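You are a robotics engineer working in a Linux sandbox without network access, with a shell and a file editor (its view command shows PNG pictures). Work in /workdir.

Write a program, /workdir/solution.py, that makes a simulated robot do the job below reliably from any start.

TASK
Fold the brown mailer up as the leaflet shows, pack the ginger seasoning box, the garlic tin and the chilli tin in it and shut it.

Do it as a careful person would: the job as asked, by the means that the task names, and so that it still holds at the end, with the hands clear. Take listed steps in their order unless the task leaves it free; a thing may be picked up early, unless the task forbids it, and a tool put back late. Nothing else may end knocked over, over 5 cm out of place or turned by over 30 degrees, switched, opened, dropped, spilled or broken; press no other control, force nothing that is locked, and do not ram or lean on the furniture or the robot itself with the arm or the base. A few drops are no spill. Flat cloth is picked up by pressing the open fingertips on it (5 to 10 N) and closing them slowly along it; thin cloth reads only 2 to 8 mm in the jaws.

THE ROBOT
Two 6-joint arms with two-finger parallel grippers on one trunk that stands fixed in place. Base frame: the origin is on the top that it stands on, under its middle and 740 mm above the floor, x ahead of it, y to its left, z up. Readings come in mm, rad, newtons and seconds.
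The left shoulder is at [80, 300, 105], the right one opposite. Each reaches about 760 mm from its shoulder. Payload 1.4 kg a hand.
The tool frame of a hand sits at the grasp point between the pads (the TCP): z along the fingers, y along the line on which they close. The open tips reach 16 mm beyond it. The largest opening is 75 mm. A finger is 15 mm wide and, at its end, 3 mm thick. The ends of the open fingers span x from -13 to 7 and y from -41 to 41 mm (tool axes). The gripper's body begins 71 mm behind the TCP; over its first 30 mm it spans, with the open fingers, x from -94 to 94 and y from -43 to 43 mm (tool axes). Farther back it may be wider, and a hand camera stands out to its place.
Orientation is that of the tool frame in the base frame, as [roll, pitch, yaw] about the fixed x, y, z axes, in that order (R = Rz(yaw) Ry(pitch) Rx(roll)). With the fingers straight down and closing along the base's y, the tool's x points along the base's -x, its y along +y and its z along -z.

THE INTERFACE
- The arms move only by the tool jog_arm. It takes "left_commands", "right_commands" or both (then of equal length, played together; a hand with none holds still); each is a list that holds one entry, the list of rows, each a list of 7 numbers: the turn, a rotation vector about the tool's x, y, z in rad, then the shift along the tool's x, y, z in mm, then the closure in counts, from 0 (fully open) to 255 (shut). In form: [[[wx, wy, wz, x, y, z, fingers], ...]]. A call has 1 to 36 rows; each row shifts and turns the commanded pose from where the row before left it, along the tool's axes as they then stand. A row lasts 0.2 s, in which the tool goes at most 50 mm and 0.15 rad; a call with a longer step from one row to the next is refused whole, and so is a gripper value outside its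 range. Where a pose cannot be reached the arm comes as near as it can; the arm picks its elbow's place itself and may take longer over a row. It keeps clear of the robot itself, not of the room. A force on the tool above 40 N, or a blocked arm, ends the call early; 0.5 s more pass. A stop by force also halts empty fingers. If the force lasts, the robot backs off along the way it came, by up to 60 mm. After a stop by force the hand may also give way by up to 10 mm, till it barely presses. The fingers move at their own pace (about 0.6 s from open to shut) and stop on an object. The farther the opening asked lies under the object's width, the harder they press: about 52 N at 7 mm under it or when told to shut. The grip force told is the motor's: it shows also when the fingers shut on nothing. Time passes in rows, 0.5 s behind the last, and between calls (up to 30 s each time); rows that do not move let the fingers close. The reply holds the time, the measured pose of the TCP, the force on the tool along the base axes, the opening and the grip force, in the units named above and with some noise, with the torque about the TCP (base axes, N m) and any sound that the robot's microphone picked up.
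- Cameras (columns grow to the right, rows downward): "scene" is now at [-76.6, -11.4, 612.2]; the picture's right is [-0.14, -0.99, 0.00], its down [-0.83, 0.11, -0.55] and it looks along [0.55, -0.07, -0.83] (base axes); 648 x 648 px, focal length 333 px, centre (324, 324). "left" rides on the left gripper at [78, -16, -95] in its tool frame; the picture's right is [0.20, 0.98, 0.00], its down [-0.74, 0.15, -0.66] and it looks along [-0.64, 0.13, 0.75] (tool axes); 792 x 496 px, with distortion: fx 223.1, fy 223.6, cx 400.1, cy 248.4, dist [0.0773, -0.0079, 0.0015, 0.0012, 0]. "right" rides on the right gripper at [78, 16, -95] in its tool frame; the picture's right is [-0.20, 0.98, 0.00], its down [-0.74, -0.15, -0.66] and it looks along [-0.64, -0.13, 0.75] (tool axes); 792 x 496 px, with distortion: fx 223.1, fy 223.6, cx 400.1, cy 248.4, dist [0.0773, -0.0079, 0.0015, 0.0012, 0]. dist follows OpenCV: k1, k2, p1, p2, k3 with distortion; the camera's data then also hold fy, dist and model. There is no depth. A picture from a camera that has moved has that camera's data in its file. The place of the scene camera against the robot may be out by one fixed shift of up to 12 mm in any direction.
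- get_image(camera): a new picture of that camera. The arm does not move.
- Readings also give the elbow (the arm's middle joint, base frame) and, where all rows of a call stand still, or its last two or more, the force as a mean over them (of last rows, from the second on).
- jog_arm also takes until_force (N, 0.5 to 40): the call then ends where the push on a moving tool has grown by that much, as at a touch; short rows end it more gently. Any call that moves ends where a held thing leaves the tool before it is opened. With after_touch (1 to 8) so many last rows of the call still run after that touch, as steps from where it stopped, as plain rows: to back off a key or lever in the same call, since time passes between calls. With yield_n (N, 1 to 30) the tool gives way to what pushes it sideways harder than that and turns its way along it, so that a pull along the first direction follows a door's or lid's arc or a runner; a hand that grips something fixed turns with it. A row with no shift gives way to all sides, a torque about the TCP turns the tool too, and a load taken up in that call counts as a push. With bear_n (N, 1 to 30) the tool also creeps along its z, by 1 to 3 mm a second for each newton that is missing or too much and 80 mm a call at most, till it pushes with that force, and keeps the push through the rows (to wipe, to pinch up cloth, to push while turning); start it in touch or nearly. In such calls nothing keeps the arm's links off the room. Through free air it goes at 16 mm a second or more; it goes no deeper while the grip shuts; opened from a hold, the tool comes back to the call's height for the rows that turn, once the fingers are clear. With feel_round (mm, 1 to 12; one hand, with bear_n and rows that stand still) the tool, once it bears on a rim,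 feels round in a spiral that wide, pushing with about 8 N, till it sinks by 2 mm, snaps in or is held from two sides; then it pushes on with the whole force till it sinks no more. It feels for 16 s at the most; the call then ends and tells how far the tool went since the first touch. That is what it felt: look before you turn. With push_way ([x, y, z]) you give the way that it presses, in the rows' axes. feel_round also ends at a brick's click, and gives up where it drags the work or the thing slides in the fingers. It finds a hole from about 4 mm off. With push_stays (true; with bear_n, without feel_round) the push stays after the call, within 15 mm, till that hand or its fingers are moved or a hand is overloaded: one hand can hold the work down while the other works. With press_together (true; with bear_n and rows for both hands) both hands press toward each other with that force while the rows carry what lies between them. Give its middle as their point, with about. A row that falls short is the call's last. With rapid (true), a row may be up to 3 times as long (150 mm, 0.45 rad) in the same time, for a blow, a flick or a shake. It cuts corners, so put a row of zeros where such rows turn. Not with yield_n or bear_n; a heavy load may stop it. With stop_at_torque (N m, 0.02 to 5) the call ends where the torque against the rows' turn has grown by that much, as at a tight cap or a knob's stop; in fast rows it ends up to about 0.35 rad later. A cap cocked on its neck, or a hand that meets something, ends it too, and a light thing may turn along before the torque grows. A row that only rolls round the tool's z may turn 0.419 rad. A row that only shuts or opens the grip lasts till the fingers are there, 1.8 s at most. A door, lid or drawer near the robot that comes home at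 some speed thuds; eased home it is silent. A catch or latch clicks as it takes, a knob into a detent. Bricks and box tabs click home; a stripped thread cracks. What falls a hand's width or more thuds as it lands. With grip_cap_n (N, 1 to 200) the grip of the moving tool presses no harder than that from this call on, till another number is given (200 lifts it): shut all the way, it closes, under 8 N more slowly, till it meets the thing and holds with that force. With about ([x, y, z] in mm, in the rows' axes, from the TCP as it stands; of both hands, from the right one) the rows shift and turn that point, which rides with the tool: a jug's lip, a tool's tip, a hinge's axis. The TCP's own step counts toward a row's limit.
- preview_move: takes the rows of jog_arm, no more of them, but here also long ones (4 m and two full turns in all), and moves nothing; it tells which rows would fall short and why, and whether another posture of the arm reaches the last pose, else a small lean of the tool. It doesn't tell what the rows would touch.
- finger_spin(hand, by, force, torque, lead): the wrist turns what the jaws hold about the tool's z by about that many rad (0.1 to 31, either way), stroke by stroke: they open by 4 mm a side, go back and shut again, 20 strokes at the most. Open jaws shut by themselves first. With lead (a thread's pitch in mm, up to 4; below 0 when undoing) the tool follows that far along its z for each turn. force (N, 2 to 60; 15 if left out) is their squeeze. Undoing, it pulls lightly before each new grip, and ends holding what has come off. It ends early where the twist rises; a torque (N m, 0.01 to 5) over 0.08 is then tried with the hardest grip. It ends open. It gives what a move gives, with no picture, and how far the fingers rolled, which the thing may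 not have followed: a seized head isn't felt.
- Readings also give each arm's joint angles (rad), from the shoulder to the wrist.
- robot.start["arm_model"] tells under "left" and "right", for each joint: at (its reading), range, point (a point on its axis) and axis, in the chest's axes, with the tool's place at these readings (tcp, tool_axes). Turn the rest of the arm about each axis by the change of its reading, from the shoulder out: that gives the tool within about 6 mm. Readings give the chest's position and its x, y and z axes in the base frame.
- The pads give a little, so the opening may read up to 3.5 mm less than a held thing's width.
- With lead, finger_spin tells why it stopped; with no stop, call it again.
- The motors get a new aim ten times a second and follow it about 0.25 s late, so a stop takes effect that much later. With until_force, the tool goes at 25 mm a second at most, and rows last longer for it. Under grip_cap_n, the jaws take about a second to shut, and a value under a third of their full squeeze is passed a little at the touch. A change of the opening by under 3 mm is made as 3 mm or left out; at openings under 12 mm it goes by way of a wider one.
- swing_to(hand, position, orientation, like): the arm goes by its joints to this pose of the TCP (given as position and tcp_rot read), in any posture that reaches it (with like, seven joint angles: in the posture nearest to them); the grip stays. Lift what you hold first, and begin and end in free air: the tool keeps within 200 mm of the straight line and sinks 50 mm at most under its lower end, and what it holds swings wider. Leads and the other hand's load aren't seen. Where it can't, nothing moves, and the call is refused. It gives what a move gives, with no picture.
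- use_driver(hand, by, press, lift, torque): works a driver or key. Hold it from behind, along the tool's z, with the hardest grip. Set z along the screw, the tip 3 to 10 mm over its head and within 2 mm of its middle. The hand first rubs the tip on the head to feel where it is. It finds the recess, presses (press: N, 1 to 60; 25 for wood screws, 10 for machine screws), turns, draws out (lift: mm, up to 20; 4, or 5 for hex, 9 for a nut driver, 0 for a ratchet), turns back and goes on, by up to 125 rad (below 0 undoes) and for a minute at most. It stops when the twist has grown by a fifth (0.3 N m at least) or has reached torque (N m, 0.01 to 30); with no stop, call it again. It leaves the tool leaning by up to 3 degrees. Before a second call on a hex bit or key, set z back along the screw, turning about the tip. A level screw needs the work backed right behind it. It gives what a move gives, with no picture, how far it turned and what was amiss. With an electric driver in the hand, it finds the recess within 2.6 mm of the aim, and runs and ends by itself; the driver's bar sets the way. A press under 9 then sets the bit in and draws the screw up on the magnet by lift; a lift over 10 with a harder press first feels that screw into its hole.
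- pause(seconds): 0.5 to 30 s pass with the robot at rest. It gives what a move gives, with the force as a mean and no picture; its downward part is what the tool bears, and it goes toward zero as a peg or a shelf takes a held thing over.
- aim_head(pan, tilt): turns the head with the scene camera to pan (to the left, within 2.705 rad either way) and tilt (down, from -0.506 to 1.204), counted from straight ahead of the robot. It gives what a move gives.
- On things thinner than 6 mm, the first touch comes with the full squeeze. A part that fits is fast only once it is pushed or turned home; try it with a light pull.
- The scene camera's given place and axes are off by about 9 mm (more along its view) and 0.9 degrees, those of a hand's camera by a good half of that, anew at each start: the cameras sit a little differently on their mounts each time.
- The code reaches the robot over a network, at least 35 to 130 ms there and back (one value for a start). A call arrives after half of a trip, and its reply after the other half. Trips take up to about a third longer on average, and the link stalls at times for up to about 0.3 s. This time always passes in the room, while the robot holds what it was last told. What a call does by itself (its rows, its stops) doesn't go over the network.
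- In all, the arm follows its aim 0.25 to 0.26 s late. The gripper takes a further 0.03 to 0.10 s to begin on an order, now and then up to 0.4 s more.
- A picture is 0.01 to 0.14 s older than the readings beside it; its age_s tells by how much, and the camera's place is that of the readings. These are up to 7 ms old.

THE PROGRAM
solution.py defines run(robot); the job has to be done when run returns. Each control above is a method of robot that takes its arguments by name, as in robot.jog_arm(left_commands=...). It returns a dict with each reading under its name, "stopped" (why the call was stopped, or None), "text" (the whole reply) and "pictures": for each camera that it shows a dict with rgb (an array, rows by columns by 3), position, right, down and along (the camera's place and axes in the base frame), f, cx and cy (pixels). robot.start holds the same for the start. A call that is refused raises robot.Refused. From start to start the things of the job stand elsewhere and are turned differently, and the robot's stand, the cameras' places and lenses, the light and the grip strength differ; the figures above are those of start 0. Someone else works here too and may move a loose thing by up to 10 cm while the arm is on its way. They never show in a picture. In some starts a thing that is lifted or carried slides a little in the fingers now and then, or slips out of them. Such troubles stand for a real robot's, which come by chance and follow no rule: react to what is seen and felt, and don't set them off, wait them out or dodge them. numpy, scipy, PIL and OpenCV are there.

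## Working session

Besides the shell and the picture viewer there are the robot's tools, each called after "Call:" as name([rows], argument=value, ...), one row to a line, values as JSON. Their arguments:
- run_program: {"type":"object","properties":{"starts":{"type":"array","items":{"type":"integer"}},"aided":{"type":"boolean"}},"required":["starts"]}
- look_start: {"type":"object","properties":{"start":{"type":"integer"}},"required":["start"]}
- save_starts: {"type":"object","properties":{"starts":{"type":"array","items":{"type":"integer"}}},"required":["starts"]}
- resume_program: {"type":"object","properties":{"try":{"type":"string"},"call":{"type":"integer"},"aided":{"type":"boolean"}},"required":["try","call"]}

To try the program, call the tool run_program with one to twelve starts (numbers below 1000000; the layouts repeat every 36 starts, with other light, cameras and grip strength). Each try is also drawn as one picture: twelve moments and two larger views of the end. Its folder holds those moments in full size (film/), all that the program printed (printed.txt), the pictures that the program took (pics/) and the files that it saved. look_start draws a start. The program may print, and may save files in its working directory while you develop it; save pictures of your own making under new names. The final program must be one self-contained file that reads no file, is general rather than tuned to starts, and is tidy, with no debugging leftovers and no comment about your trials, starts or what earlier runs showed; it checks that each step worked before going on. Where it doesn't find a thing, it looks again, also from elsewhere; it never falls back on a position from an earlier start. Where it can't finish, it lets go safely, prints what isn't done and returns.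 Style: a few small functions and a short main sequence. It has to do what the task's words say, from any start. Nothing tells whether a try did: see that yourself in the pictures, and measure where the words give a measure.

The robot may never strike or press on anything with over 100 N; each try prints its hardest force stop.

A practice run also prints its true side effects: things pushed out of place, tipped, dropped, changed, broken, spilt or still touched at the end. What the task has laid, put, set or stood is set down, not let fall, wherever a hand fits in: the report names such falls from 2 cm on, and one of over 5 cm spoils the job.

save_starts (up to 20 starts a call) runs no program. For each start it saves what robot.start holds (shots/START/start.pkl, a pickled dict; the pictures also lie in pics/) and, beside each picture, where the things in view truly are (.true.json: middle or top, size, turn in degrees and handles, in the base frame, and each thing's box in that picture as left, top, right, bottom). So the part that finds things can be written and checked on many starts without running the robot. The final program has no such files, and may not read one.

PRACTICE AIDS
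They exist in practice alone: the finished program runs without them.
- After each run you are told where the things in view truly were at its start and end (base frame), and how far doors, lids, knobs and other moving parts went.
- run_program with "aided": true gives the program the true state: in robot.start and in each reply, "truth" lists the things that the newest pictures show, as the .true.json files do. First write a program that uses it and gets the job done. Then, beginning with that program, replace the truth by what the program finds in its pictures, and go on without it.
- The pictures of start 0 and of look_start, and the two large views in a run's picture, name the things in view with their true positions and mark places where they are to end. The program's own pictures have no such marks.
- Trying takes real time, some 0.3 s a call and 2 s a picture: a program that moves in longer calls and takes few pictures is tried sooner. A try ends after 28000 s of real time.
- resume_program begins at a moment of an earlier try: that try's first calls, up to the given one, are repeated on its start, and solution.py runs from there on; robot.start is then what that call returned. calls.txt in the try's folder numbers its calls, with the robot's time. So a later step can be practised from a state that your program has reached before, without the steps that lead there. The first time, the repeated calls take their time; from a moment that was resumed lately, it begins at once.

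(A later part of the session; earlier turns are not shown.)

```bash
cd /workdir; cat src/f_skills.py
```

```text
# ---------------------------------------------------------------- handling
# At the folding place the front wall faces the robot, so v grows toward the right hand.

WALL = 63.5
SET = 28  # rows for which a fold is held, so that the card keeps it
SIGN = {'left': '-', 'right': '+'}


def backed(goal, by, way=None):
    """The same goal, drawn back along the fingers (or shifted along a way)."""
    p, R, opening = goal
    return p + by * (-R[:, 2] if way is None else way), R, opening


def tips(arm):
    """Where the middle between the fingertips is."""
    p, R = arm.pose()
    return p + TIP * R[:, 2]


def corner(R):
    """How far the middle of a leaning fingertip lies above its lower corner."""
    return 7 * abs(R[2, 0]) * Z


def outward(box, hand, degrees=0):
    """The level way from the box to a hand's side, or turned from there toward the front."""
    a = np.radians(degrees)
    return box.way(np.sin(a), -SIDE[hand] * np.cos(a), 0)


def stand_by(rig, box, hand):
    """Takes a hand to the side, where it is clear of the box and its camera sees it."""
    place = vec(max(box.middle[0] - 40, 240), SIDE[hand] * np.clip(270 + SIDE[hand] * box.middle[1], 250, 360), 170)
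    out = outward(box, hand, 45)
    goals = ([(place + X * ahead, lean(-out, tilt, out), SHUT)] for tilt in (10, 25) for ahead in (0, 40))
    rig.swing({hand: rig.choose(hand, goals)[0]}, 120)


def press_down(rig, hand, stances, force):
    """Presses with the fingertips in the first of some stances (tool axes, point) that the arm can take."""
    def path(R, point):
        goal = tip_at(point + corner(R), R, SHUT)
        return [backed(backed(goal, 60), 60, Z), backed(goal, 50, Z), backed(goal, 5, Z), goal,
                rig.arms[hand].pressing(goal, -force * Z, point)]

    goals = rig.choose(hand, (path(*stance) for stance in stances))
    rig.swing({hand: goals[0]})
    rig.reach(hand, goals[1:3], 2)
    rig.move({hand: goals[3:]}, 5)
    if min(np.linalg.norm(rig.arms[hand].pose()[0] - p) for p, _, _ in goals[3:]) > 18:
        raise Failed(f'the {hand} hand does not get to hold the mailer down')
    return goals[3]


def hold(rig, box, hand):
    """Presses the base down, the hand leaning off to its own side and to the front."""
    def stance(v, tilt, swivel):
        out = outward(box, hand, swivel)
        return lean(-out, tilt, out), box.at(25, -SIDE[hand] * v, CARD)

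    return press_down(rig, hand, (stance(v, *angles) for angles in ((45, 45), (40, 35), (35, 45)) for v in (25, 0, -20)), 18)


def withdraw(rig, hand):
    """Lets go of whatever a hand touches, and draws it back along its fingers and up."""
    arm = rig.arms[hand]
    arm.forget_aim()
    p, R, _ = arm.goal
    loose = p, R, min(arm.gap + 20, OPEN)
    for way in (Z - 2 * R[:, 2], -R[:, 2], Z):
        goals = [loose, backed(loose, 70, unit(way))]
        if rig.can(hand, goals[1:], 0, by=-np.inf):
            rig.move({hand: goals}, 12, grip_cap_n=200)
            return


def let_go(rig, hand, goal):
    rig.leave(hand, [backed(goal, 3, Z)], 8)
    rig.leave(hand, [backed(goal, 50, Z), backed(backed(goal, 70), 70, Z)])


def lever(rig, box, hand, panel, spots, leans, hold=0):
    """One fingertip presses into the crease, the other shuts on the flap's edge, and the hand leans in.

    Each spot is a place along the crease, and how far the fingers point away from the robot there."""
    arm, (_, point, flat, _) = rig.arms[hand], PANELS[panel]
    way, wide = box.way(*flat), min(WALL * np.cos(np.radians(box[panel])) + 10, OPEN)

    def on_pivot(stance, angle, opening, up=0):
        pivot, R, _ = stance
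        return tip_at(pivot + corner(R) + up * Z, turn(np.cross(way, Z), angle) @ R, opening, -np.sign(R[:, 1] @ way))

    def pressing(stance, angle, gap, opening):
        return *arm.pressing(on_pivot(stance, angle, gap), -18 * Z, stance[0])[:2], opening

    stances = [(box.at(*(point - 2 * flat)[:2] + along * abs(flat[1::-1]), CARD), lean(X, slant, side * np.cross(way, Z)), far)
               for far in leans for along, slant in spots for side in (1, -1)]
    stance = next((s for s in stances if rig.can(hand, [
        on_pivot(s, -2, wide, 70), pressing(s, -2, wide, wide), pressing(s, s[2], 60, 60), on_pivot(s, s[2], 40, 3),
        on_pivot(s, s[2], OPEN, 3), on_pivot(s, 0, OPEN, 70)], 0.06, by=-10)), None)
    if stance is None:
        raise Failed(f'the {hand} arm finds no way to the {panel} flap')
    rig.swing({hand: on_pivot(stance, -2, wide, 70)})
    rig.reach(hand, [on_pivot(stance, -2, wide, 4)], 1.5)
    rig.move({hand: [on_pivot(stance, -2, wide), pressing(stance, -2, wide, wide)]}, 5)
    rig.play({hand: [(arm.aim, SHUT)]}, hold=4, grip_cap_n=22)
    gap = arm.gap
    far = stance[2] if gap > 15 else 20 * (panel == 'front')  # shut jaws have drawn the flap upright already
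    rig.move({hand: [pressing(stance, a, gap, SHUT) for a in np.linspace(0, far, 6)[1:]]}, 20, hold=hold)
    arm.opening = wide = min(gap + 12, OPEN)
    rig.leave(hand, [on_pivot(stance, far, wide, 3)], 14, grip_cap_n=200)
    rig.leave(hand, [on_pivot(stance, far / 2, OPEN, 12), on_pivot(stance, 0, OPEN, 70)])


def crease_inner(rig, box, hand):
    """Gives an inner side wall enough of a bend for a finger to get under it."""
    lever(rig, box, hand, 'inner' + SIGN[hand], ((0, 0), (15, 0), (20, 12), (22, 20)), (45, 35, 25), SET)


def carry(rig, box, hand, place):
    """Pinches the front wall, slides the blank to a place and turns it there as far as the wrist goes."""
    arm, wide = rig.arms[hand], WALL * np.cos(np.radians(box['front'])) + 20
    shift, spin = place[:2] - box.state[:2], (place[2] - box.state[2] + 45) % 360 - 45
    stages = [Box(*box.state[:3] + (*shift * min(i / 5, 1), spin * max(i - 5, 0) / 18)) for i in range(24)]

    def path(v, side, count):
        def at(stage, up, opening, u=55):
            R = frame(-Z, stage.way(0, side, 0))
            return tip_at(stage.at(u, v, 10.5 + up), R, opening, -np.sign(R[:, 1] @ stage.way(1, 0, 0)))

        end = stages[count - 1]
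        return ([at(box, 62, wide, 50), at(box, 0, wide, 50), at(box, 0, SHUT)]
                + [at(stage, 5, SHUT) for stage in stages[:count]]
                + [at(end, 1, SHUT), at(end, 1, 30, 52), at(end, 20, 55, 50), at(end, 62, 60, 50)]), end

    options = (path(v, side, count) for count in range(24, 3, -2) for v in (-30, 30) for side in (1, -1))
    goals, end = next((option for option in options if rig.can(hand, option[0], 0.06)), (None, None))
    if goals is None:
        raise Failed(f'the {hand} arm finds no way to turn the blank')
    rig.swing({hand: goals[0]})
    rig.reach(hand, goals[1:2], 3)
    rig.move({hand: goals[2:3]}, 15, hold=3)
    rig.move({hand: goals[3:-3]}, 25)
    rig.leave(hand, goals[-3:], 20)
    box.state[:3] = end.state[:3]


def fold_back(rig, box):
    """The left hand forks the overhanging lid and lifts it; then it grips it and bears the back wall down."""
    arm, inward = rig.arms['left'], box.way(0, 1, 0)

    def fork(back, lid, opening, clear=0, v=-86, push=0, press=0):
        state = box.bent({'back': back, 'lid': lid})
        up, along = state.way(0, 0, 1, 'lid'), state.way(1, 0, 0, 'lid')
        point = state.at(-146, v, -clear, 'lid')
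        R = frame(inward + along * np.interp(back, (0, 100), (0, 0.5))
                  + up * np.interp(back, (0, 105, 160), (-0.36, 0, 0.45)), along)
        return arm.pressing(tip_at(point, R, opening, -np.sign(R[:, 1] @ up)), push * up - press * Z, point)

    holder = hold(rig, box, 'right')
    start = box['back']
    rig.swing({'left': backed(fork(start, 0, 70, 14, -152), 60, Z)})
    rig.reach('left', [fork(start, 0, 70, 14, -152)], 3, 20)
    rig.move({'left': [fork(start, 0, 70, 14)]}, 20)
    rig.move({'left': [fork(a, 5, np.interp(a, (0, 100), (70, 20)), push=a / 45)
                       for a in np.linspace(start, 105, 9)]}, 22)
    rig.move({'left': [fork(112, -12, SHUT, push=3)]}, 5, hold=4, grip_cap_n=25)
    rig.move({'left': [fork(124, -22, SHUT, push=4)]}, 10)
    rig.move({'left': [fork(124, -22, SHUT, push=2.5, press=4)]}, 10)
    let_go(rig, 'right', holder)
    stand_by(rig, box, 'right')
    rig.move({'left': [fork(134, -20, SHUT, push=1, press=6), fork(142, -20, SHUT, push=1, press=12)]}, 8)
    for press in range(15, 38, 3):
        rig.move({'left': [fork(148, -20, SHUT, push=1, press=press)]}, 3, hold=1)
        if tips(arm)[2] < 40 or np.linalg.norm(arm.force) > 32:
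            break
    rig.play({'left': [(arm.aim, SHUT)]}, hold=SET)
    rig.leave('left', [fork(back, lid, SHUT) for back, lid in ((140, -20), (125, -12), (105, -5), (94, 0))], 15)
    rig.leave('left', [fork(92, 0, 50, 25), fork(92, 0, 50, 25, -190)], grip_cap_n=200)


def on_front(rig, hand, box, angle, opening, press=0):
    """The goal that has the top of the front wall between the fingers, with the hand leaning off to its side."""
    state, out = box.bent({'front': angle}), outward(box, hand)
    R = frame(state.way(-1, 0, 0, 'front') - out * np.tan(np.radians(34)), out)
    point = state.at(95, -SIDE[hand] * rig.arms[hand].spot, CARD / 2, 'front')
    return rig.arms[hand].pressing(tip_at(point, R, opening), -press * Z, point)


def grip_front(rig, box, hand, angle, place):
    """Takes the mailer by its front wall, slides it to a place and presses it down with the wall at an angle."""
    arm, there = rig.arms[hand], Box(*place)
    for arm.spot in (52, 36, 20, 0, -20):
        goal = on_front(rig, hand, box, box['front'], 40)
        over = backed(goal, 40, box.way(1, 0, 0, 'front'))
        if rig.can(hand, [backed(over, 55, Z), goal, *(on_front(rig, hand, there, a, SHUT) for a in (box['front'], 89))]):
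            break
    rig.swing({hand: backed(over, 55, Z)}, 130)
    rig.reach(hand, [over, goal], 3)
    rig.move({hand: [on_front(rig, hand, box, box['front'], SHUT)]}, hold=3)
    slide_front(rig, box, hand, angle, place)


def slide_front(rig, box, hand, angle, place):
    box.state[:3] = place
    rig.move({hand: [on_front(rig, hand, box, box['front'], SHUT)]}, 10, hold=1)
    rig.move({hand: [on_front(rig, hand, box, a, SHUT, 10) for a in np.linspace(box['front'], angle, 3)]}, 8)
    box['front'] = angle
    look(rig, box, {})


def release_front(rig, box, hand, likely):
    goal = on_front(rig, hand, box, box['front'], 40)
    rig.leave(hand, [(*goal[:2], SHUT), goal, backed(goal, 40, box.way(0.3, 0, 1)), backed(goal, 90, Z)], 20)
    stand_by(rig, box, hand)
    look(rig, box, {'front': (likely - 20, likely, likely + 15)})


def fold_front_ear(rig, box, hand):
    """One finger leads the ear round its crease; then the jaws press it toward the wall."""
    s, out = -SIDE[hand], outward(box, hand)
    inward, down = box.way(0, 0, 1, 'front'), box.way(-1, 0, 0, 'front')

    def path(tilt, slant):
        def at(n, e, opening):
            R = frame(down - out * np.tan(np.radians(tilt)) + inward * np.tan(np.radians(slant)), out)
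            return tip_at(box.at(86, s * (95 + e), n, 'front'), R, opening, np.sign(R[:, 1] @ inward))

        return [backed(at(-26, 36, SHUT), 70, Z), at(-26, 36, SHUT), at(0, 36, SHUT), at(24, 27, 26), at(36, 2, 44),
                at(34, -24, 38), at(26, -30, 27), at(44, -26, 46), at(56, 0, 58), backed(at(56, 10, 60), 80, Z)]

    goals = rig.choose(hand, [path(tilt, slant) for slant in (0, -10, -18) for tilt in (20, 10, 30)])
    rig.swing({hand: goals[0]}, 130)
    rig.move({hand: goals[1:7]}, 12, hold=SET)
    rig.leave(hand, goals[7:], 18)


def fold_back_ear(rig, box, hand):
    """A fingertip sweeps a back ear in and well past square."""
    arm, s, ear = rig.arms[hand], -SIDE[hand], 'back ear' + SIGN[hand]

    def path(first):
        def on_ear(angle, off=0, push=0):
            state = box.bent({ear: angle})
            out = outward(box, hand, np.interp(angle, (40, 140), (first, 40)))
            R = lean(-out, 56, np.cross(out, Z) * s)
            point = state.at(-71, s * 137, -6 - off, ear)
            return arm.pressing(tip_at(point, R, SHUT), push * state.way(0, 0, 1, ear), point)

        start = min(box[ear], 90)
        return ([backed(on_ear(start, 18), 70), on_ear(start, 18)]
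                + [on_ear(a, push=a / 90) for a in np.linspace(start, 150, 8)]
                + [on_ear(a) for a in (125, 95, 65)] + [backed(on_ear(60, 8), 70)])

    goals = rig.choose(hand, map(path, (0, 10, 20, 30)))
    rig.swing({hand: goals[0]})
    rig.move({hand: goals[1:10]}, 16, hold=SET)
    rig.leave(hand, goals[10:], 20)


def raise_back(rig, box, hand):
    """A fingertip behind the root of a wing nudges the back wall upright."""
    def path(swivel):
        out = outward(box, hand, swivel)
        R = lean(-out, 45, np.cross(out, Z) * -SIDE[hand])

        def behind(angle, v, off):
            state = box.bent({'back': angle, 'lid': 0})
            return tip_at(state.at(-160, -SIDE[hand] * v, -6 - off, 'lid'), R, SHUT)

        start = behind(box['back'], 175, 25)
        return [backed(start, 30), behind(box['back'], 98, 25), behind(80, 98, 0), behind(97, 98, 0),
                behind(70, 98, 15), behind(70, 180, 15)]

    goals = rig.choose(hand, map(path, (0, 10, 20)))
    rig.swing({hand: goals[0]}, 130)
    rig.move({hand: goals[:4]}, 15, hold=2)
    rig.leave(hand, goals[4:], 20)


def roll_side(rig, box, hand):
    """A finger gets under a side flap and raises it, the jaws roll it over, and the palm presses its tabs home."""
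    s, arm = -SIDE[hand], rig.arms[hand]
    out, back = outward(box, hand), box.way(-1, 0, 0)

    def at(v, h, tilt, opening=SHUT, push=(0, 0)):
        R = turn(np.cross(-out, Z), tilt) @ lean(back, np.interp(v, (80, 135, 195), (20, 16, 0)), -back)
        point = box.at(4, s * v, h)
        goal = tip_at(point + corner(R), R, opening, -np.sign(R[:, 1] @ out))
        return arm.pressing(goal, -push[0] * out - push[1] * Z, point)

    def astride(angle, radius, outer_v, outer_h, push):
        v, h = 98 - radius * np.sin(np.radians(angle)), 65 + radius * np.cos(np.radians(angle))
        return at(v, h, np.degrees(np.arctan2(h - outer_h, outer_v - v)), np.hypot(outer_v - v, h - outer_h), push)

    def jaws(u, h, slant, opening, v=95, press=0):
        R = lean(back, slant, -back)
        return arm.pressing(tip_at(box.at(u, s * v, h) + corner(R), R, opening), -press * Z, box.at(20, s * 95, 66))

    wedge = rig.choose(hand, ([at(239, 70, tilt), at(239, 7, tilt), at(212, 7, tilt)] for tilt in (55, 50, 45)))
    rig.swing({hand: wedge[0]})
    rig.reach(hand, wedge[1:2], 2)
    rig.move({hand: wedge[2:]}, 12)
    rig.move({hand: [at(98 + r * np.cos(np.radians(a)), r * np.sin(np.radians(a)), 50, push=(a / 50, 0))
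                     for a, r in ((12, 100), (25, 98), (38, 97), (50, 96))]
              + [at(135, 88, 50, 44, (1, 0)), at(100, 94, 50, 50, (1, 0))]}, 15)
    rig.move({hand: [astride(25, 29, 112, 56, (2, 0)), astride(50, 30, 107, 52, (3, 2)),
                     astride(75, 32, 105, 50, (2, 3)), astride(100, 34, 104, 48, (1, 4)),
                     astride(125, 36, 104, 42, (0, 4)), astride(140, 40, 104, 36, (0, 3))]}, 8, hold=SET)
    heard = rig.clicks
    rig.move({hand: [jaws(4, 28, 20, 42, 83), jaws(4, 20, 20, 30, 89), jaws(4, 20, 20, 13)]}, 5, hold=2)
    rig.move({hand: [jaws(4, 22, 20, 22), jaws(-20, 22, 35, 22), jaws(-43, 24, 48, 22)]}, 8)
    for _ in range(3):
        rig.move({hand: [jaws(-43, 22, 48, SHUT)]}, hold=3)
        rig.move({hand: [jaws(-43, 22, 48, SHUT)]}, hold=2, grip_cap_n=9)
        rig.move({hand: [jaws(-43, 14, 48, SHUT), jaws(-43, 13, 48, SHUT, press=12)]}, 4, hold=3)
        rig.move({hand: [jaws(-43, 13, 48, 16, press=12)]}, hold=2, grip_cap_n=200)
        rig.move({hand: [jaws(-43, 24, 48, 16)]}, 8)
        if rig.clicks > heard:
            break
    rig.leave(hand, [jaws(-43, 24, 48, 30), jaws(-20, 100, 40, 30)], 15)
    return rig.clicks > heard


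# ---------------------------------------------------------------- shutting

def fold_tuck(rig, box, hand):
    """The jaws take the tuck flap by its corner and turn it about its crease."""
    arm, s, out = rig.arms[hand], -SIDE[hand], outward(box, hand)

    def path(slant, back):
        def at(tuck, opening, lid=box['lid']):
            state = box.bent({'lid': lid, 'tuck': tuck})
            down = state.way(1, 0, 0, 'tuck')
            R = frame(-out + down * np.tan(np.radians(slant)), down)
            return tip_at(state.at(-256, s * 58, CARD / 2, 'tuck'), R, opening)

        start, lid = box['tuck'], box['lid']
        return ([backed(at(start, 50), 50), at(start, 50), at(start, SHUT)]
                + [at(a, SHUT, np.interp(a, (0, 125), (lid, back))) for a in np.linspace(start, 125, 8)[1:]]
                + [at(a, SHUT, np.interp(a, (70, 125), (lid, back))) for a in (100, 75)]
                + [at(72, 40), backed(at(72, 40), 50)])

    goals = rig.choose(hand, [path(slant, back) for slant in (30, 20, 10, 0) for back in (box['lid'], -22)])
    rig.swing({hand: goals[0]}, 150)
    rig.move({hand: goals[:3]}, 20, hold=3)
    rig.move({hand: goals[3:10]}, 22, hold=SET)
    rig.leave(hand, goals[10:], 22)


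def fold_wing(rig, box, hand):
    """One finger leads a wing round its crease; then the jaws press it toward the lid."""
    s, out = -SIDE[hand], outward(box, hand)
    inward, down = box.way(0, 0, 1, 'lid'), box.way(1, 0, 0, 'lid')

    def path(tilt):
        R = frame(-out + down * np.tan(np.radians(tilt)), down)

        def at(n, e, opening):
            return tip_at(box.at(-171, s * (87.4 + e), n, 'lid'), R, opening, np.sign(R[:, 1] @ inward))

        give = 10 * (box['wing' + SIGN[hand]] < 45)  # the lid leans forward before a flat wing turns
        return [at(-28, 90, SHUT), at(-28, 40, SHUT), at(0, 40, SHUT), at(19 + give, 37, 30), at(33 + give, 25, 50),
                at(40 + give, 5, 60), at(37 + give / 2, -18, 54), at(28, -34, 34), at(16, -38, 16),
                at(44, -30, 48), at(64, 0, 68), at(64, 70, 68)]

    goals = rig.choose(hand, map(path, (25, 32, 40, 18)))
    rig.swing({hand: goals[0]}, 130)
    rig.move({hand: goals[1:9]}, 12, hold=SET)
    rig.leave(hand, goals[9:], 18)


def hold_rim(rig, box, hand):
    """Presses the box down by the top of a side wall, where the lid passes by."""
    def path(tilt, slant):
        out, back = outward(box, hand), box.way(-1, 0, 0)
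        return turn(np.cross(-out, Z), tilt) @ lean(back, slant, -back), box.at(0, -SIDE[hand] * 96, 66)

    return press_down(rig, hand, (path(tilt, slant) for tilt in (42, 32) for slant in (0, 15)), 12)


def lid_at(box, angle, tuck=None):
    """The box with its lid leaning forward by an angle from upright."""
    return box.bent({'lid': angle + 90 - box['back'], 'tuck': box['tuck'] if tuck is None else tuck})


def press_lid(rig, box, hand):
    """The fingertips push the lid forward and down, which takes the wings into the box."""
    arm, out, start = rig.arms[hand], outward(box, hand), box['back'] + box['lid'] - 90

    def path(swivel):
        R = lean(-out, swivel, out)

        def at(angle, clear=0, press=0):
            state = lid_at(box, angle)
            point = state.at(-212, 0, -clear, 'lid') - box.way(1, 0, 0) * 6 * np.cos(np.radians(angle))
            return arm.pressing(tip_at(point + corner(R), R, SHUT), press * state.way(0, 0, 1, 'lid'), point)

        return ([backed(at(start, 20), 40, Z), at(start, 20)] + [at(a, press=1) for a in np.linspace(start, 77, 9)]
                + [at(60), at(42, 5), backed(at(42, 10), 50, Z)])

    goals = rig.choose(hand, map(path, (20, 30, 40)))
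    rig.swing({hand: goals[0]}, 215)
    rig.move({hand: goals[1:11]}, 10, hold=SET)
    rig.leave(hand, goals[11:], 15)


def tuck_in(rig, box, hand):
    """Astride the lid's edge, one fingertip turns the tuck flap in while the other takes the lid down."""
    arm, out, forward = rig.arms[hand], outward(box, hand), box.way(1, 0, 0)
    start = box['back'] + box['lid'] - 90

    def path(swivel):
        def between(rear, front, push=0, press=0):
            R = frame(unit(np.cross(front - rear, box.way(0, -1, 0))) - out * np.tan(np.radians(swivel)), out)
            goal = tip_at((rear + front) / 2 + corner(R), R, np.linalg.norm(front - rear))
            return arm.pressing(goal, -push * forward - press * Z, rear)

        def astride(angle, tuck, rear, push=0, clear=0):
            state = lid_at(box, angle, tuck)
            return between(state.at(rear - 230, 0, -clear, 'lid'), state.at(-271, 0, -clear, 'tuck'), push, push / 2)

        def on_top(angle, rear, press=0, clear=0):
            point = lid_at(box, angle).at(rear - 230, 0, -clear, 'lid')
            return between(point, point + 70 * forward, 0, press)

        first = astride(start, box['tuck'], 25, clear=6)
        return [backed(first, 45, Z), first, astride(45, 85, 28, 0.5), astride(45, 104, 32, 1.4),
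                astride(47, 124, 36, 2.4), astride(58, 123, 40, 2.4), astride(68, 116, 44, 2), on_top(72, 44, 1),
                on_top(78, 30, 2), on_top(85, 20, 3), on_top(91, 18, 8), on_top(88, 18), on_top(88, 18, clear=70)]

    goals = rig.choose(hand, map(path, (20, 30, 40)))
    rig.swing({hand: goals[0]}, 180)
    rig.reach(hand, goals[1:2], 1.5)
    rig.move({hand: goals[2:11]}, 8, hold=2 * SET)
    rig.leave(hand, goals[11:], 12)


# ---------------------------------------------------------------- packing

LOOKOUTS = np.array([(240, 500, 0), (130, 590, 0), (270, 300, 0), (250, 80, 0), (300, 620, 0), (270, -150, 0)], float)


def homeward(point):
    """Headings for the left hand's camera side at a point, from the easiest on."""
    return np.degrees(np.arctan2(*(base_of('left') - point)[1::-1])) + vec(0, 40, -40, 80, -80, 110, -110)


def look_down(rig, point):
    """A picture that the left hand's camera takes from well above a point."""
    spots = (point + X * ahead for ahead in (0, 50, 100))
    goals = ([backed(tip_at(spot, lean(-heading(side), tilt, heading(side)), OPEN), 180)]
             for spot in spots for tilt in (0, 15, 30) for side in homeward(spot))
    rig.swing({'left': rig.choose('left', goals, avoid=[rig.box], by=10)[0]}, 120)
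    return rig.view('left')


def seek(rig, name, last=None):
    """Looks for one of the goods: where it was last seen, then all over the table."""
    for point in ([] if last is None else [last]) + [None, *LOOKOUTS]:
        found = find_goods(rig.view('scene') if point is None else look_down(rig, point), name)
        if found:
            return found
    raise Failed(f'the {name} is not to be seen')


def seek_board(rig, near):
    """Looks for the board near a point, then all over the table."""
    rig.park('left')
    for point in (None, near, near + (40, -50, 0), *LOOKOUTS):
        rig.board = find_board(rig.view('scene'), near) if point is None else find_board(look_down(rig, point), point)
        if rig.board:
            return
    raise Failed('the board is not to be seen')


def drag_board(rig, place):
    """The open fingertips press on the board, where they are clear of the goods, and draw it to a place."""
    arm, (middle, length) = rig.arms['left'], rig.board
    view = rig.view('scene')
    goods = [found[0] for found in (find_goods(view, name) for name in GOODS) if found]

    def room(offset):
        ends = middle + offset + np.outer((-42, 42), heading(length + 90))
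        return min((np.linalg.norm(ends - point, axis=1).min() for point in goods), default=0)

    def path(side):
        R = frame(-Z, heading(length + side))

        def at(point, up=0, press=0):
            return arm.pressing(tip_at(point + offset + up * Z, R, OPEN), -press * Z, point + offset)

        return [at(middle, 70), at(middle, 5)] + [at(point, press=17) for point in way] + [at(place, 70)]

    offset = max(np.outer((0, -20, 20), heading(length)), key=lambda offset: min(room(offset), 38))
    near, far = sorted((middle, place), key=lambda point: point[1])
    round_base = near + (np.clip(min(255, far[0]) - near[0], 0, None), min(15, far[1] - near[1]), 0)
    way = [middle, round_base, (round_base + place) / 2, place]
    goals = rig.choose('left', map(path, (0, 180, 30, -30, 150, -150, 90, -90)), avoid=[rig.box])
    rig.swing({'left': goals[0]})
    rig.reach('left', goals[1:2], 2, 15)
    rig.move({'left': goals[2:3]}, 5)
    rig.move({'left': goals[3:-1]}, 12, hold=1)
    for _ in range(2):
        rig.move({'left': [backed(arm.goal, 1, (place + offset - tips(arm)) * (1, 1, 0))]}, 8, hold=1)
    eased = tip_at(tips(arm) * (1, 1, 0) + BOARD_TOP * Z, goals[0][1], OPEN)
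    rig.leave('left', [eased, backed(eased, 70, Z)], 12)
    rig.board = Board(eased[0] - offset - TIP * Z, length)
    seek_board(rig, rig.board.middle)


def push_right(rig, box, by):
    """The left hand's open fingertips push the shut box to the right."""
    out = outward(box, 'left')
    touch = tip_at(box.at(0, -102, 30), lean(-out, 20, out), OPEN)
    end = backed(touch, by, -Y)
    rig.swing({'left': backed(touch, 25, out + 2 * Z)})
    rig.move({'left': [backed(touch, 12, out), touch, end, backed(end, 12, out), backed(end, 25, out + 2 * Z)]}, 15)
    box.state[1] -= by


def grasp_at(point, camera, tilt, opening):
    """The goal that has the fingertips low on the sides of a thing that stands on a point."""
    R = lean(-heading(camera), tilt, heading(camera))
    return tip_at(point + 5 * Z + corner(R) + 4 * heading(camera), R, opening)


def pick(rig, name, found):
    """The left hand looks at one of the goods from close by, and lifts it. Tells whether it holds it."""
    arm, goods = rig.arms['left'], GOODS[name]

    def path(point, length):
        sides = homeward(point)
        if goods.length > goods.width:
            sides = sorted((length, length + 180), key=lambda side: -np.cos(np.radians(side - sides[0])))
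        goals = (grasp_at(point, side, goods.lean, OPEN) for side in sides)
        return rig.choose('left', ([backed(goal, 70, Z), backed(goal, 22, Z), goal] for goal in goals), avoid=[rig.box], by=4)

    rig.swing({'left': path(*found)[0]})
    found = find_goods(rig.view('left'), name, rig.board.height_at(found[0]))
    if not found:
        return False
    goals = path(*found)
    rig.swing({'left': goals[0]})
    rig.reach('left', goals[1:2], 1.5)
    rig.reach('left', goals[2:], 2, 12)
    rig.play({'left': [(arm.aim, SHUT)]}, hold=5, grip_cap_n=25)
    if abs(arm.gap - goods.width) > 6:
        rig.play({'left': [(arm.aim, OPEN)]}, hold=3, grip_cap_n=200)
    rig.move({'left': [backed(arm.goal, 28, Z)]}, 12)
    return abs(arm.gap - goods.width) < 6


def put(rig, box, name):
    """The left hand sets what it holds down in its place in the box. Tells whether it held it to the end."""
    arm, goods = rig.arms['left'], GOODS[name]

    def at(v, up):
        return backed(grasp_at(box.at(0, v, CARD), box.state[2] + goods.side, goods.lean, SHUT), up, Z)

    wide = goods.place + 7 * np.sign(goods.place)
    look(rig, box, {})
    rig.swing({'left': at(-175, 35)}, 50)
    rig.move({'left': [at(-175, 78), at(wide, 78)]}, 25)
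    rig.reach('left', [at(wide, 55)], 2, 15)
    if arm.gap > goods.width - 6:
        rig.reach('left', [at(wide, 6), at(goods.place, 5)], 2, 10)
        rig.move({'left': [at(goods.place, 0)]}, 5, hold=1)
    held = abs(arm.gap - goods.width) < 6
    rig.move({'left': [(*arm.goal[:2], goods.width + 7)]}, hold=2, grip_cap_n=200)
    rig.move({'left': [at(goods.place, 85)[:2] + (arm.opening,)]}, 15)
    return held
```

```bash
cd /workdir; cat src/g_main.py src/a_geometry.py src/b_arm.py
```

```text
# ---------------------------------------------------------------- the job

class Site:
    """Where the mailer is worked on, and where the board lay at first."""

    x = y = least = overhang = home = None

    def at(self, y):
        """A state with the front wall toward the robot, kept far enough from the wall for the right elbow."""
        return vec(self.x, max(y, self.least), 180)


def work(rig, box, hand, skill, crease, likely, least, *others):
    """Lets a hand work on a crease until a look shows it folded far enough."""
    for _ in range(3):
        start = box[crease]
        try:
            skill(rig, box, hand)
        except Failed as why:
            print(f'Trying the {crease} again:', why)
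            withdraw(rig, hand)
        stand_by(rig, box, hand)
        look(rig, box, {crease: (min(start, 0) - 10, likely, likely + 25), **dict(others)}, hand)
        if box[crease] >= least:
            return
    raise Failed(f'the {crease} will not fold')


def get_ready(rig):
    """Finds the blank and learns the robot's errors on it."""
    rig.park(*HANDS)
    for aim in ((300, 0), (300, 0), (250, 200), (250, -200), (200, 0)):
        rig.aim_head(aim)
        view = rig.view('scene')
        box = rig.box = find_blank(view)
        if box:
            rig.aim_head((300, 0))
            rig.wall = find_table_end(rig.view('scene')) - 4
            if calibrate(rig, box, HANDS if box.state[1] < -40 else ['left']):
                return box
    raise Failed('the blank is not found')


def shift_board(rig, place):
    for _ in range(4):
        drag_board(rig, place)
        if np.linalg.norm(rig.board.middle - place) < 16:
            return
    raise Failed('the board will not slide')


def make_room(rig, box, site):
    """Settles on a place for folding, with the lid over the table's edge, and draws the board out of the way."""
    edge = find_table_edge(rig.view('scene'))
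    seek_board(rig, seek(rig, 'garlic')[0])
    site.home = rig.board
    if rig.board.right_end < 180:
        shift_board(rig, vec(min(315, edge - 52), rig.board.middle[1] + 192 - rig.board.right_end, BOARD_TOP))
    site.x, site.y = min(278, edge - 68), np.clip(rig.board.right_end - 260, -80, -15)
    site.least = rig.wall + 430
    site.overhang = vec(max(edge - 100, 242), *site.at(site.y)[1:])
    rig.park('left')


def lay_out(rig, box, site):
    """Raises the front wall, and takes the blank by it to the place for folding."""
    hand = 'left' if box.state[1] > -40 else 'right'
    look(rig, box, {})
    for _ in range(9):
        if box['front'] > 43:
            break
        lever(rig, box, hand, 'front', sorted(((-45, 0), (45, 0)), key=lambda spot: box.at(56, spot[0], 0)[0]), (45, 35))
        look(rig, box, {'front': (0, box['front'] + 18, 80)}, hand)
    else:
        raise Failed('the front wall will not rise')
    for _ in range(8):
        off = box.state[:3] - site.overhang
        if np.hypot(*off[:2]) > 14 or abs((off[2] + 180) % 360 - 180) > 4:
            carry(rig, box, hand, site.overhang + (-5, 0, 0))
            look(rig, box, {'front': (30, box['front'], 80)}, hand)
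            continue
        box.state[2] %= 360
        rig.park(*HANDS)
        if calibrate(rig, box, HANDS, 5):
            return
        look(rig, box, {})
    raise Failed('the blank does not get to the place for folding')


def raise_walls(rig, box, site):
    """Raises the back wall and folds the four ears in."""
    for hand in HANDS:
        work(rig, box, hand, crease_inner, 'inner' + SIGN[hand], 20, 10)
    ears = [('back ear' + sign, (-45, -28, 5)) for sign in '+-']
    work(rig, box, 'left', lambda *_: fold_back(rig, box), 'back', 92, 78, ('lid', (-20, -6, 10)), *ears)
    for hand in ('right', 'left'):
        grip_front(rig, box, OTHER[hand], 78, site.at(site.y))
        work(rig, box, hand, fold_front_ear, 'front ear' + SIGN[hand], 89, 65)
        work(rig, box, hand, fold_back_ear, 'back ear' + SIGN[hand], 84, 62, ('back', (60, 77, 100)))
        if hand == 'right':
            release_front(rig, box, 'left', 64)


def roll_sides(rig, box, site):
    """Rolls both side walls over the ears, till their tabs click. The right hand holds the front wall already."""
    for hand in HANDS:
        if hand == 'left':
            slide_front(rig, box, 'right', 89, site.at(np.clip(rig.board.right_end - 320, -130, site.y)))
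        else:
            grip_front(rig, box, 'left', 89, site.at(np.clip(rig.board.right_end - 230, -40, 0)))
        if box['back'] < 85:
            work(rig, box, hand, raise_back, 'back', 91, 84)
        clicked, sign = roll_side(rig, box, hand), SIGN[hand]
        stand_by(rig, box, hand)
        box.state = box.bent({'top' + sign: 88, 'inner' + sign: 92, 'front ear' + sign: 90, 'back ear' + sign: 90}).state
        look(rig, box, {'outer' + sign: (0, 90, 100)}, hand)
        if not clicked or box['outer' + sign] < 80:
            raise Failed(f'the {hand} side wall does not stay')
        release_front(rig, box, OTHER[hand], 88)


def pack(rig, box, site):
    for name in GOODS:
        last = rig.board.middle
        for _ in range(4):
            found = seek(rig, name, last)
            last = found[0]
            if pick(rig, name, found) and put(rig, box, name):
                break
            rig.move({'left': [(*backed(rig.arms['left'].goal, 40, Z)[:2], OPEN)]}, grip_cap_n=200)
        else:
            raise Failed(f'the {name} cannot be packed')
        stand_by(rig, box, 'left')
        look(rig, box, {})


def fold_flaps(rig, box, site):
    """Folds the lid's tuck flap and wings."""
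    grip_front(rig, box, 'left', 89, site.at(45))
    work(rig, box, 'right', fold_tuck, 'tuck', 71, 55)
    work(rig, box, 'right', fold_wing, 'wing+', 94, 84)
    release_front(rig, box, 'left', 89)
    grip_front(rig, box, 'right', 89, (site.x - 5, -35, 180))
    work(rig, box, 'left', fold_wing, 'wing-', 94, 84)
    slide_front(rig, box, 'right', 89, (site.x - 8, 30, 180))
    release_front(rig, box, 'right', 89)


def shut(rig, box, site):
    """Shuts the lid with the wings and the tuck flap inside."""
    holder = hold_rim(rig, box, 'right')
    look(rig, box, {})
    work(rig, box, 'left', press_lid, 'lid', 48, 30)
    work(rig, box, 'left', tuck_in, 'lid', 88, 82, ('tuck', (55, 90, 100)))
    let_go(rig, 'right', holder)
    stand_by(rig, box, 'right')


def tidy(rig, box, site):
    """Draws the board back to where it lay."""
    if rig.board is not site.home:
        in_the_way = box.cloud()[:, 1].max() - site.home.right_end
        if in_the_way > 0:
            push_right(rig, box, in_the_way)
        seek_board(rig, rig.board.middle)
        shift_board(rig, site.home.middle + 18 * unit(rig.board.middle - site.home.middle))


def run(robot):
    rig, site = Rig(robot), Site()
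    try:
        box = get_ready(rig)
        for step in (make_room, lay_out, raise_walls, roll_sides, pack, fold_flaps, shut, tidy):
            step(rig, box, site)
        print('The mailer is folded, packed and shut.')
    except (Failed, robot.Refused) as why:
        print('Not done:', why)
"""Folds a roll-end mailer from its flat blank, packs three goods in it and shuts it."""
import re
from collections import namedtuple

import cv2
import numpy as np
from scipy.ndimage import map_coordinates
from scipy.spatial import cKDTree
from scipy.spatial.transform import Rotation

# ---------------------------------------------------------------- geometry

X, Y, Z = np.eye(3)
HANDS = ('left', 'right')
SIDE = {'left': 1, 'right': -1}
OTHER = {'left': 'right', 'right': 'left'}


class Failed(Exception):
    """A step did not work and the job cannot go on."""


def vec(*a):
    return np.array(a, float)


def unit(v):
    return v / (np.linalg.norm(v, axis=-1, keepdims=True) + 1e-12)


def rot(v):
    return cv2.Rodrigues(np.asarray(v, float))[0]


def turn(axis, degrees):
    return rot(axis * np.radians(degrees))


def log(R):
    return Rotation.from_matrix(R).as_rotvec()


def heading(degrees):
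    return turn(Z, degrees)[:, 0]


def frame(z, x):
    """Tool axes with the fingers along z and the camera side toward x."""
    z = unit(z)
    y = unit(np.cross(z, x))
    return np.column_stack([np.cross(y, z), y, z])


def solve(residuals, x, scales, robust=slice(None)):
    """Gauss-Newton steps; residuals beyond the scale of a step count for little."""
    for scale in scales:
        r = residuals(x)
        J = np.stack([(residuals(x + d * 1e-3) - r) / 1e-3 for d in np.eye(len(x))], 1)
        w = np.ones(len(r))
        w[robust] = 1 / (1 + (r[robust] / scale) ** 2)
        x = x - np.linalg.solve(J.T @ (J * w[:, None]), J.T @ (w * r))
    return x


# ---------------------------------------------------------------- the arms

Q_LOW = vec(-2.58, -1.535, 0.035, -1.535, 0.035, -2.059)
Q_HIGH = vec(3.01, 2.059, 3.054, 1.535, 3.106, 2.059)
WRIST = vec(-44, 0, -166.3)
UPPER, FORE, FORE_BEND, LINK = 264.0, np.hypot(245, 60), np.arctan2(60, 245), 74.0
FRICTION = np.radians([0.12, 0.2, 0.15, 0.45, 0.55, 0.55])
STIFFNESS = vec(250, 330, 330, 16, 15, 9) * 1000
SAG = 0.2
# Expected size of an arm's errors: joint zeros (deg), tool place at the start (mm), camera mount (mm, deg).
ARM_ERROR = vec(0.8, 0.8, 0.8, 4, 4, 4, 2.5, 2.5, 2.5, 4, 4, 4, 0.6, 0.6, 0.6)
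FINGER_BALLS = np.array([(0, 1, 10, 7), (-5, 5, -8, 13), (-14, 9, -32, 21), (-45, 10, -52, 17), (-72, 10, -58, 14)], float)
BODY_BALLS = np.array([(x, y, -78, 26) for x in (-70, -42, -14) for y in (-24, 24)]
                      + [(78, 16, -96, 20), (40, 12, -110, 10)], float)


def base_of(hand):
    return vec(60, 300 * SIDE[hand], 105)


def ik(hand, p, R):
    """Joint angles for a tool pose, and the least room to a limit (rad; below 0: out of reach)."""
    w = p + R @ WRIST - base_of(hand)
    yaw = np.arctan2(w[1], w[0])
    out, across = vec(np.cos(yaw), np.sin(yaw), 0), vec(-np.sin(yaw), np.cos(yaw), 0)
    z = R[:, 2]
    pitch = np.arctan2(-z[2], z @ out)
    link = out * np.cos(pitch) - Z * np.sin(pitch)
    a, b = (w - LINK * link) @ out - 20, (w - LINK * link)[2]
    r = np.hypot(a, b)
    bend = np.arccos(np.clip((r * r - UPPER ** 2 - FORE ** 2) / (2 * UPPER * FORE), -1, 1))
    q2 = np.arctan2(a, b) - np.arctan2(FORE * np.sin(bend), UPPER + FORE * np.cos(bend))
    q3 = bend + FORE_BEND
    q4 = (pitch - q2 - q3 + 1.5 * np.pi) % (2 * np.pi) - np.pi
    x0 = np.cross(across, link)
    roll = np.arctan2(R[:, 0] @ np.cross(z, x0), R[:, 0] @ x0)
    s = -SIDE[hand]
    q = vec(s * yaw, q2, q3, q4, np.pi / 2 - s * np.arcsin(np.clip(z @ across, -1, 1)), s * roll)
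    return q, min((q - Q_LOW).min(), (Q_HIGH - q).min(), (UPPER + FORE - 8 - r) / 50)


def fk(hand, q):
    """Tool pose for joint angles, and the places of shoulder, elbow and the two wrist joints."""
    s = -SIDE[hand]
    R = rot(Z * s * q[0])
    shoulder = base_of(hand) + R @ X * 20
    R = R @ rot(Y * q[1])
    elbow = shoulder + R @ Z * UPPER
    R = R @ rot(Y * (q[2] - np.pi / 2))
    pitch = elbow + R @ vec(245, 0, 60)
    R = R @ rot(Y * q[3])
    wrist = pitch + R @ X * LINK
    R = R @ rot(-Z * s * (q[4] - np.pi / 2)) @ rot(X * s * q[5]) @ rot(Y * np.pi / 2)
    return wrist - R @ WRIST, R, (shoulder, elbow, pitch, wrist)


class Arm:
    """One arm: its readings, what it was last told, and how its true pose differs from the readings."""

    def __init__(self, hand, start):
        self.hand = hand
        self.read(start)
        self.first = self.q
        self.set_error(np.zeros(15))
        self.forget_aim()
        self.opening = 75.0 if self.gap > 73 else self.gap
        self.spot = 0  # how far from the middle of the front wall the hand holds it
        picture = start['pictures'][hand]
        p, R = self.told
        self.mount = (R.T @ (vec(*picture['position']) - p),
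                      np.array([picture[k] for k in ('right', 'down', 'along')]) @ R)

    def read(self, reply):
        self.gap = reply[self.hand + '_finger_gap']
        self.force = vec(*reply[self.hand + '_wrist_force'])
        self.reading = (vec(*reply[self.hand + '_position']),
                        Rotation.from_euler('xyz', reply[self.hand + '_tcp_rot']).as_matrix())
        self.q = ik(self.hand, *self.reading)[0]

    def set_error(self, error):
        self.error = error
        self.zero = np.radians(error[:6])
        self.shift = (fk(self.hand, self.first)[0] - fk(self.hand, self.first + self.zero)[0]
                      + error[6:9] - 2.5 * Z)

    def forget_aim(self):
        self.told, self.aim, self.slack = self.reading, self.q, False
        self.lead, self.trim = np.zeros(6), np.zeros(6)

    def pose(self, q=None):
        p, R, _ = fk(self.hand, (self.q if q is None else q) + self.zero)
        return p + self.shift, R

    @property
    def goal(self):
        return (*self.pose(self.aim), self.opening)

    def joints(self, p, R):
        q, room = ik(self.hand, p - self.shift, R)
        q = q - self.zero
        return q, min((q - Q_LOW).min(), (Q_HIGH - q).min(), room + 0.1)

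    def pressing(self, goal, force, point):
        """What to ask of the soft joints so that the hand stays at a goal while it pushes at a point."""
        p, R, opening = goal
        q, lever = self.joints(p, R)[0], R.T @ (point - p)
        moved = np.array([a + A @ lever for a, A in map(self.pose, q + 1e-4 * np.eye(6))])
        p, R = self.pose(q + (moved - point) @ force * 1e4 / STIFFNESS)
        return p + SAG * force[2] * Z, R, opening

    def camera_in_tool(self):
        return self.mount[0] + self.error[9:12], self.mount[1] @ rot(np.radians(self.error[12:]))

    def camera(self, q=None):
        """Place of the hand camera and its axes (rows: right, down, along)."""
        (p, R), (place, axes) = self.pose(q), self.camera_in_tool()
        return p + R @ place, axes @ R.T

    def row(self, q, opening):
        """The jog row to the joint angles q, led by the friction of each joint."""
        self.lead = np.clip(self.lead + 4 * (q - self.aim), -FRICTION, FRICTION)
        (p0, R0), (p, R, _) = self.told, fk(self.hand, q + self.lead + self.trim)
        spin, shift = log(R0.T @ R), R0.T @ (p - p0)
        step = np.r_[spin, shift] / max(1, np.linalg.norm(spin) / 0.148, np.linalg.norm(shift) / 49)
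        self.told, self.aim, self.opening = (p0 + R0 @ step[3:], R0 @ rot(step[:3])), q, opening
        return [*map(float, step), int(round(np.clip(255 * (1 - opening / 75), 0, 255)))]

    def balls(self, q, opening):
        """Spheres (x, y, z, radius) that hold the arm and its hand."""
        shoulder, elbow, pitch, wrist = fk(self.hand, q)[2]
        p, R = self.pose(q)
        chain = [shoulder * vec(1, 1, 0), shoulder, elbow, pitch, wrist, p + R @ vec(-44, 0, -110)]
        links = [(*(a + (b - a) * s), 44) for a, b in zip(chain, chain[1:]) for s in np.linspace(0, 1, 7)]
        hand = np.vstack([(FINGER_BALLS + vec(0, opening / 2, 0, 0)) * (1, s, 1, 1) for s in (1, -1)]
                         + [BODY_BALLS * (1, -SIDE[self.hand], 1, 1)])
        return np.vstack([links, np.column_stack([p + hand[:, :3] @ R.T, hand[:, 3]])])
```

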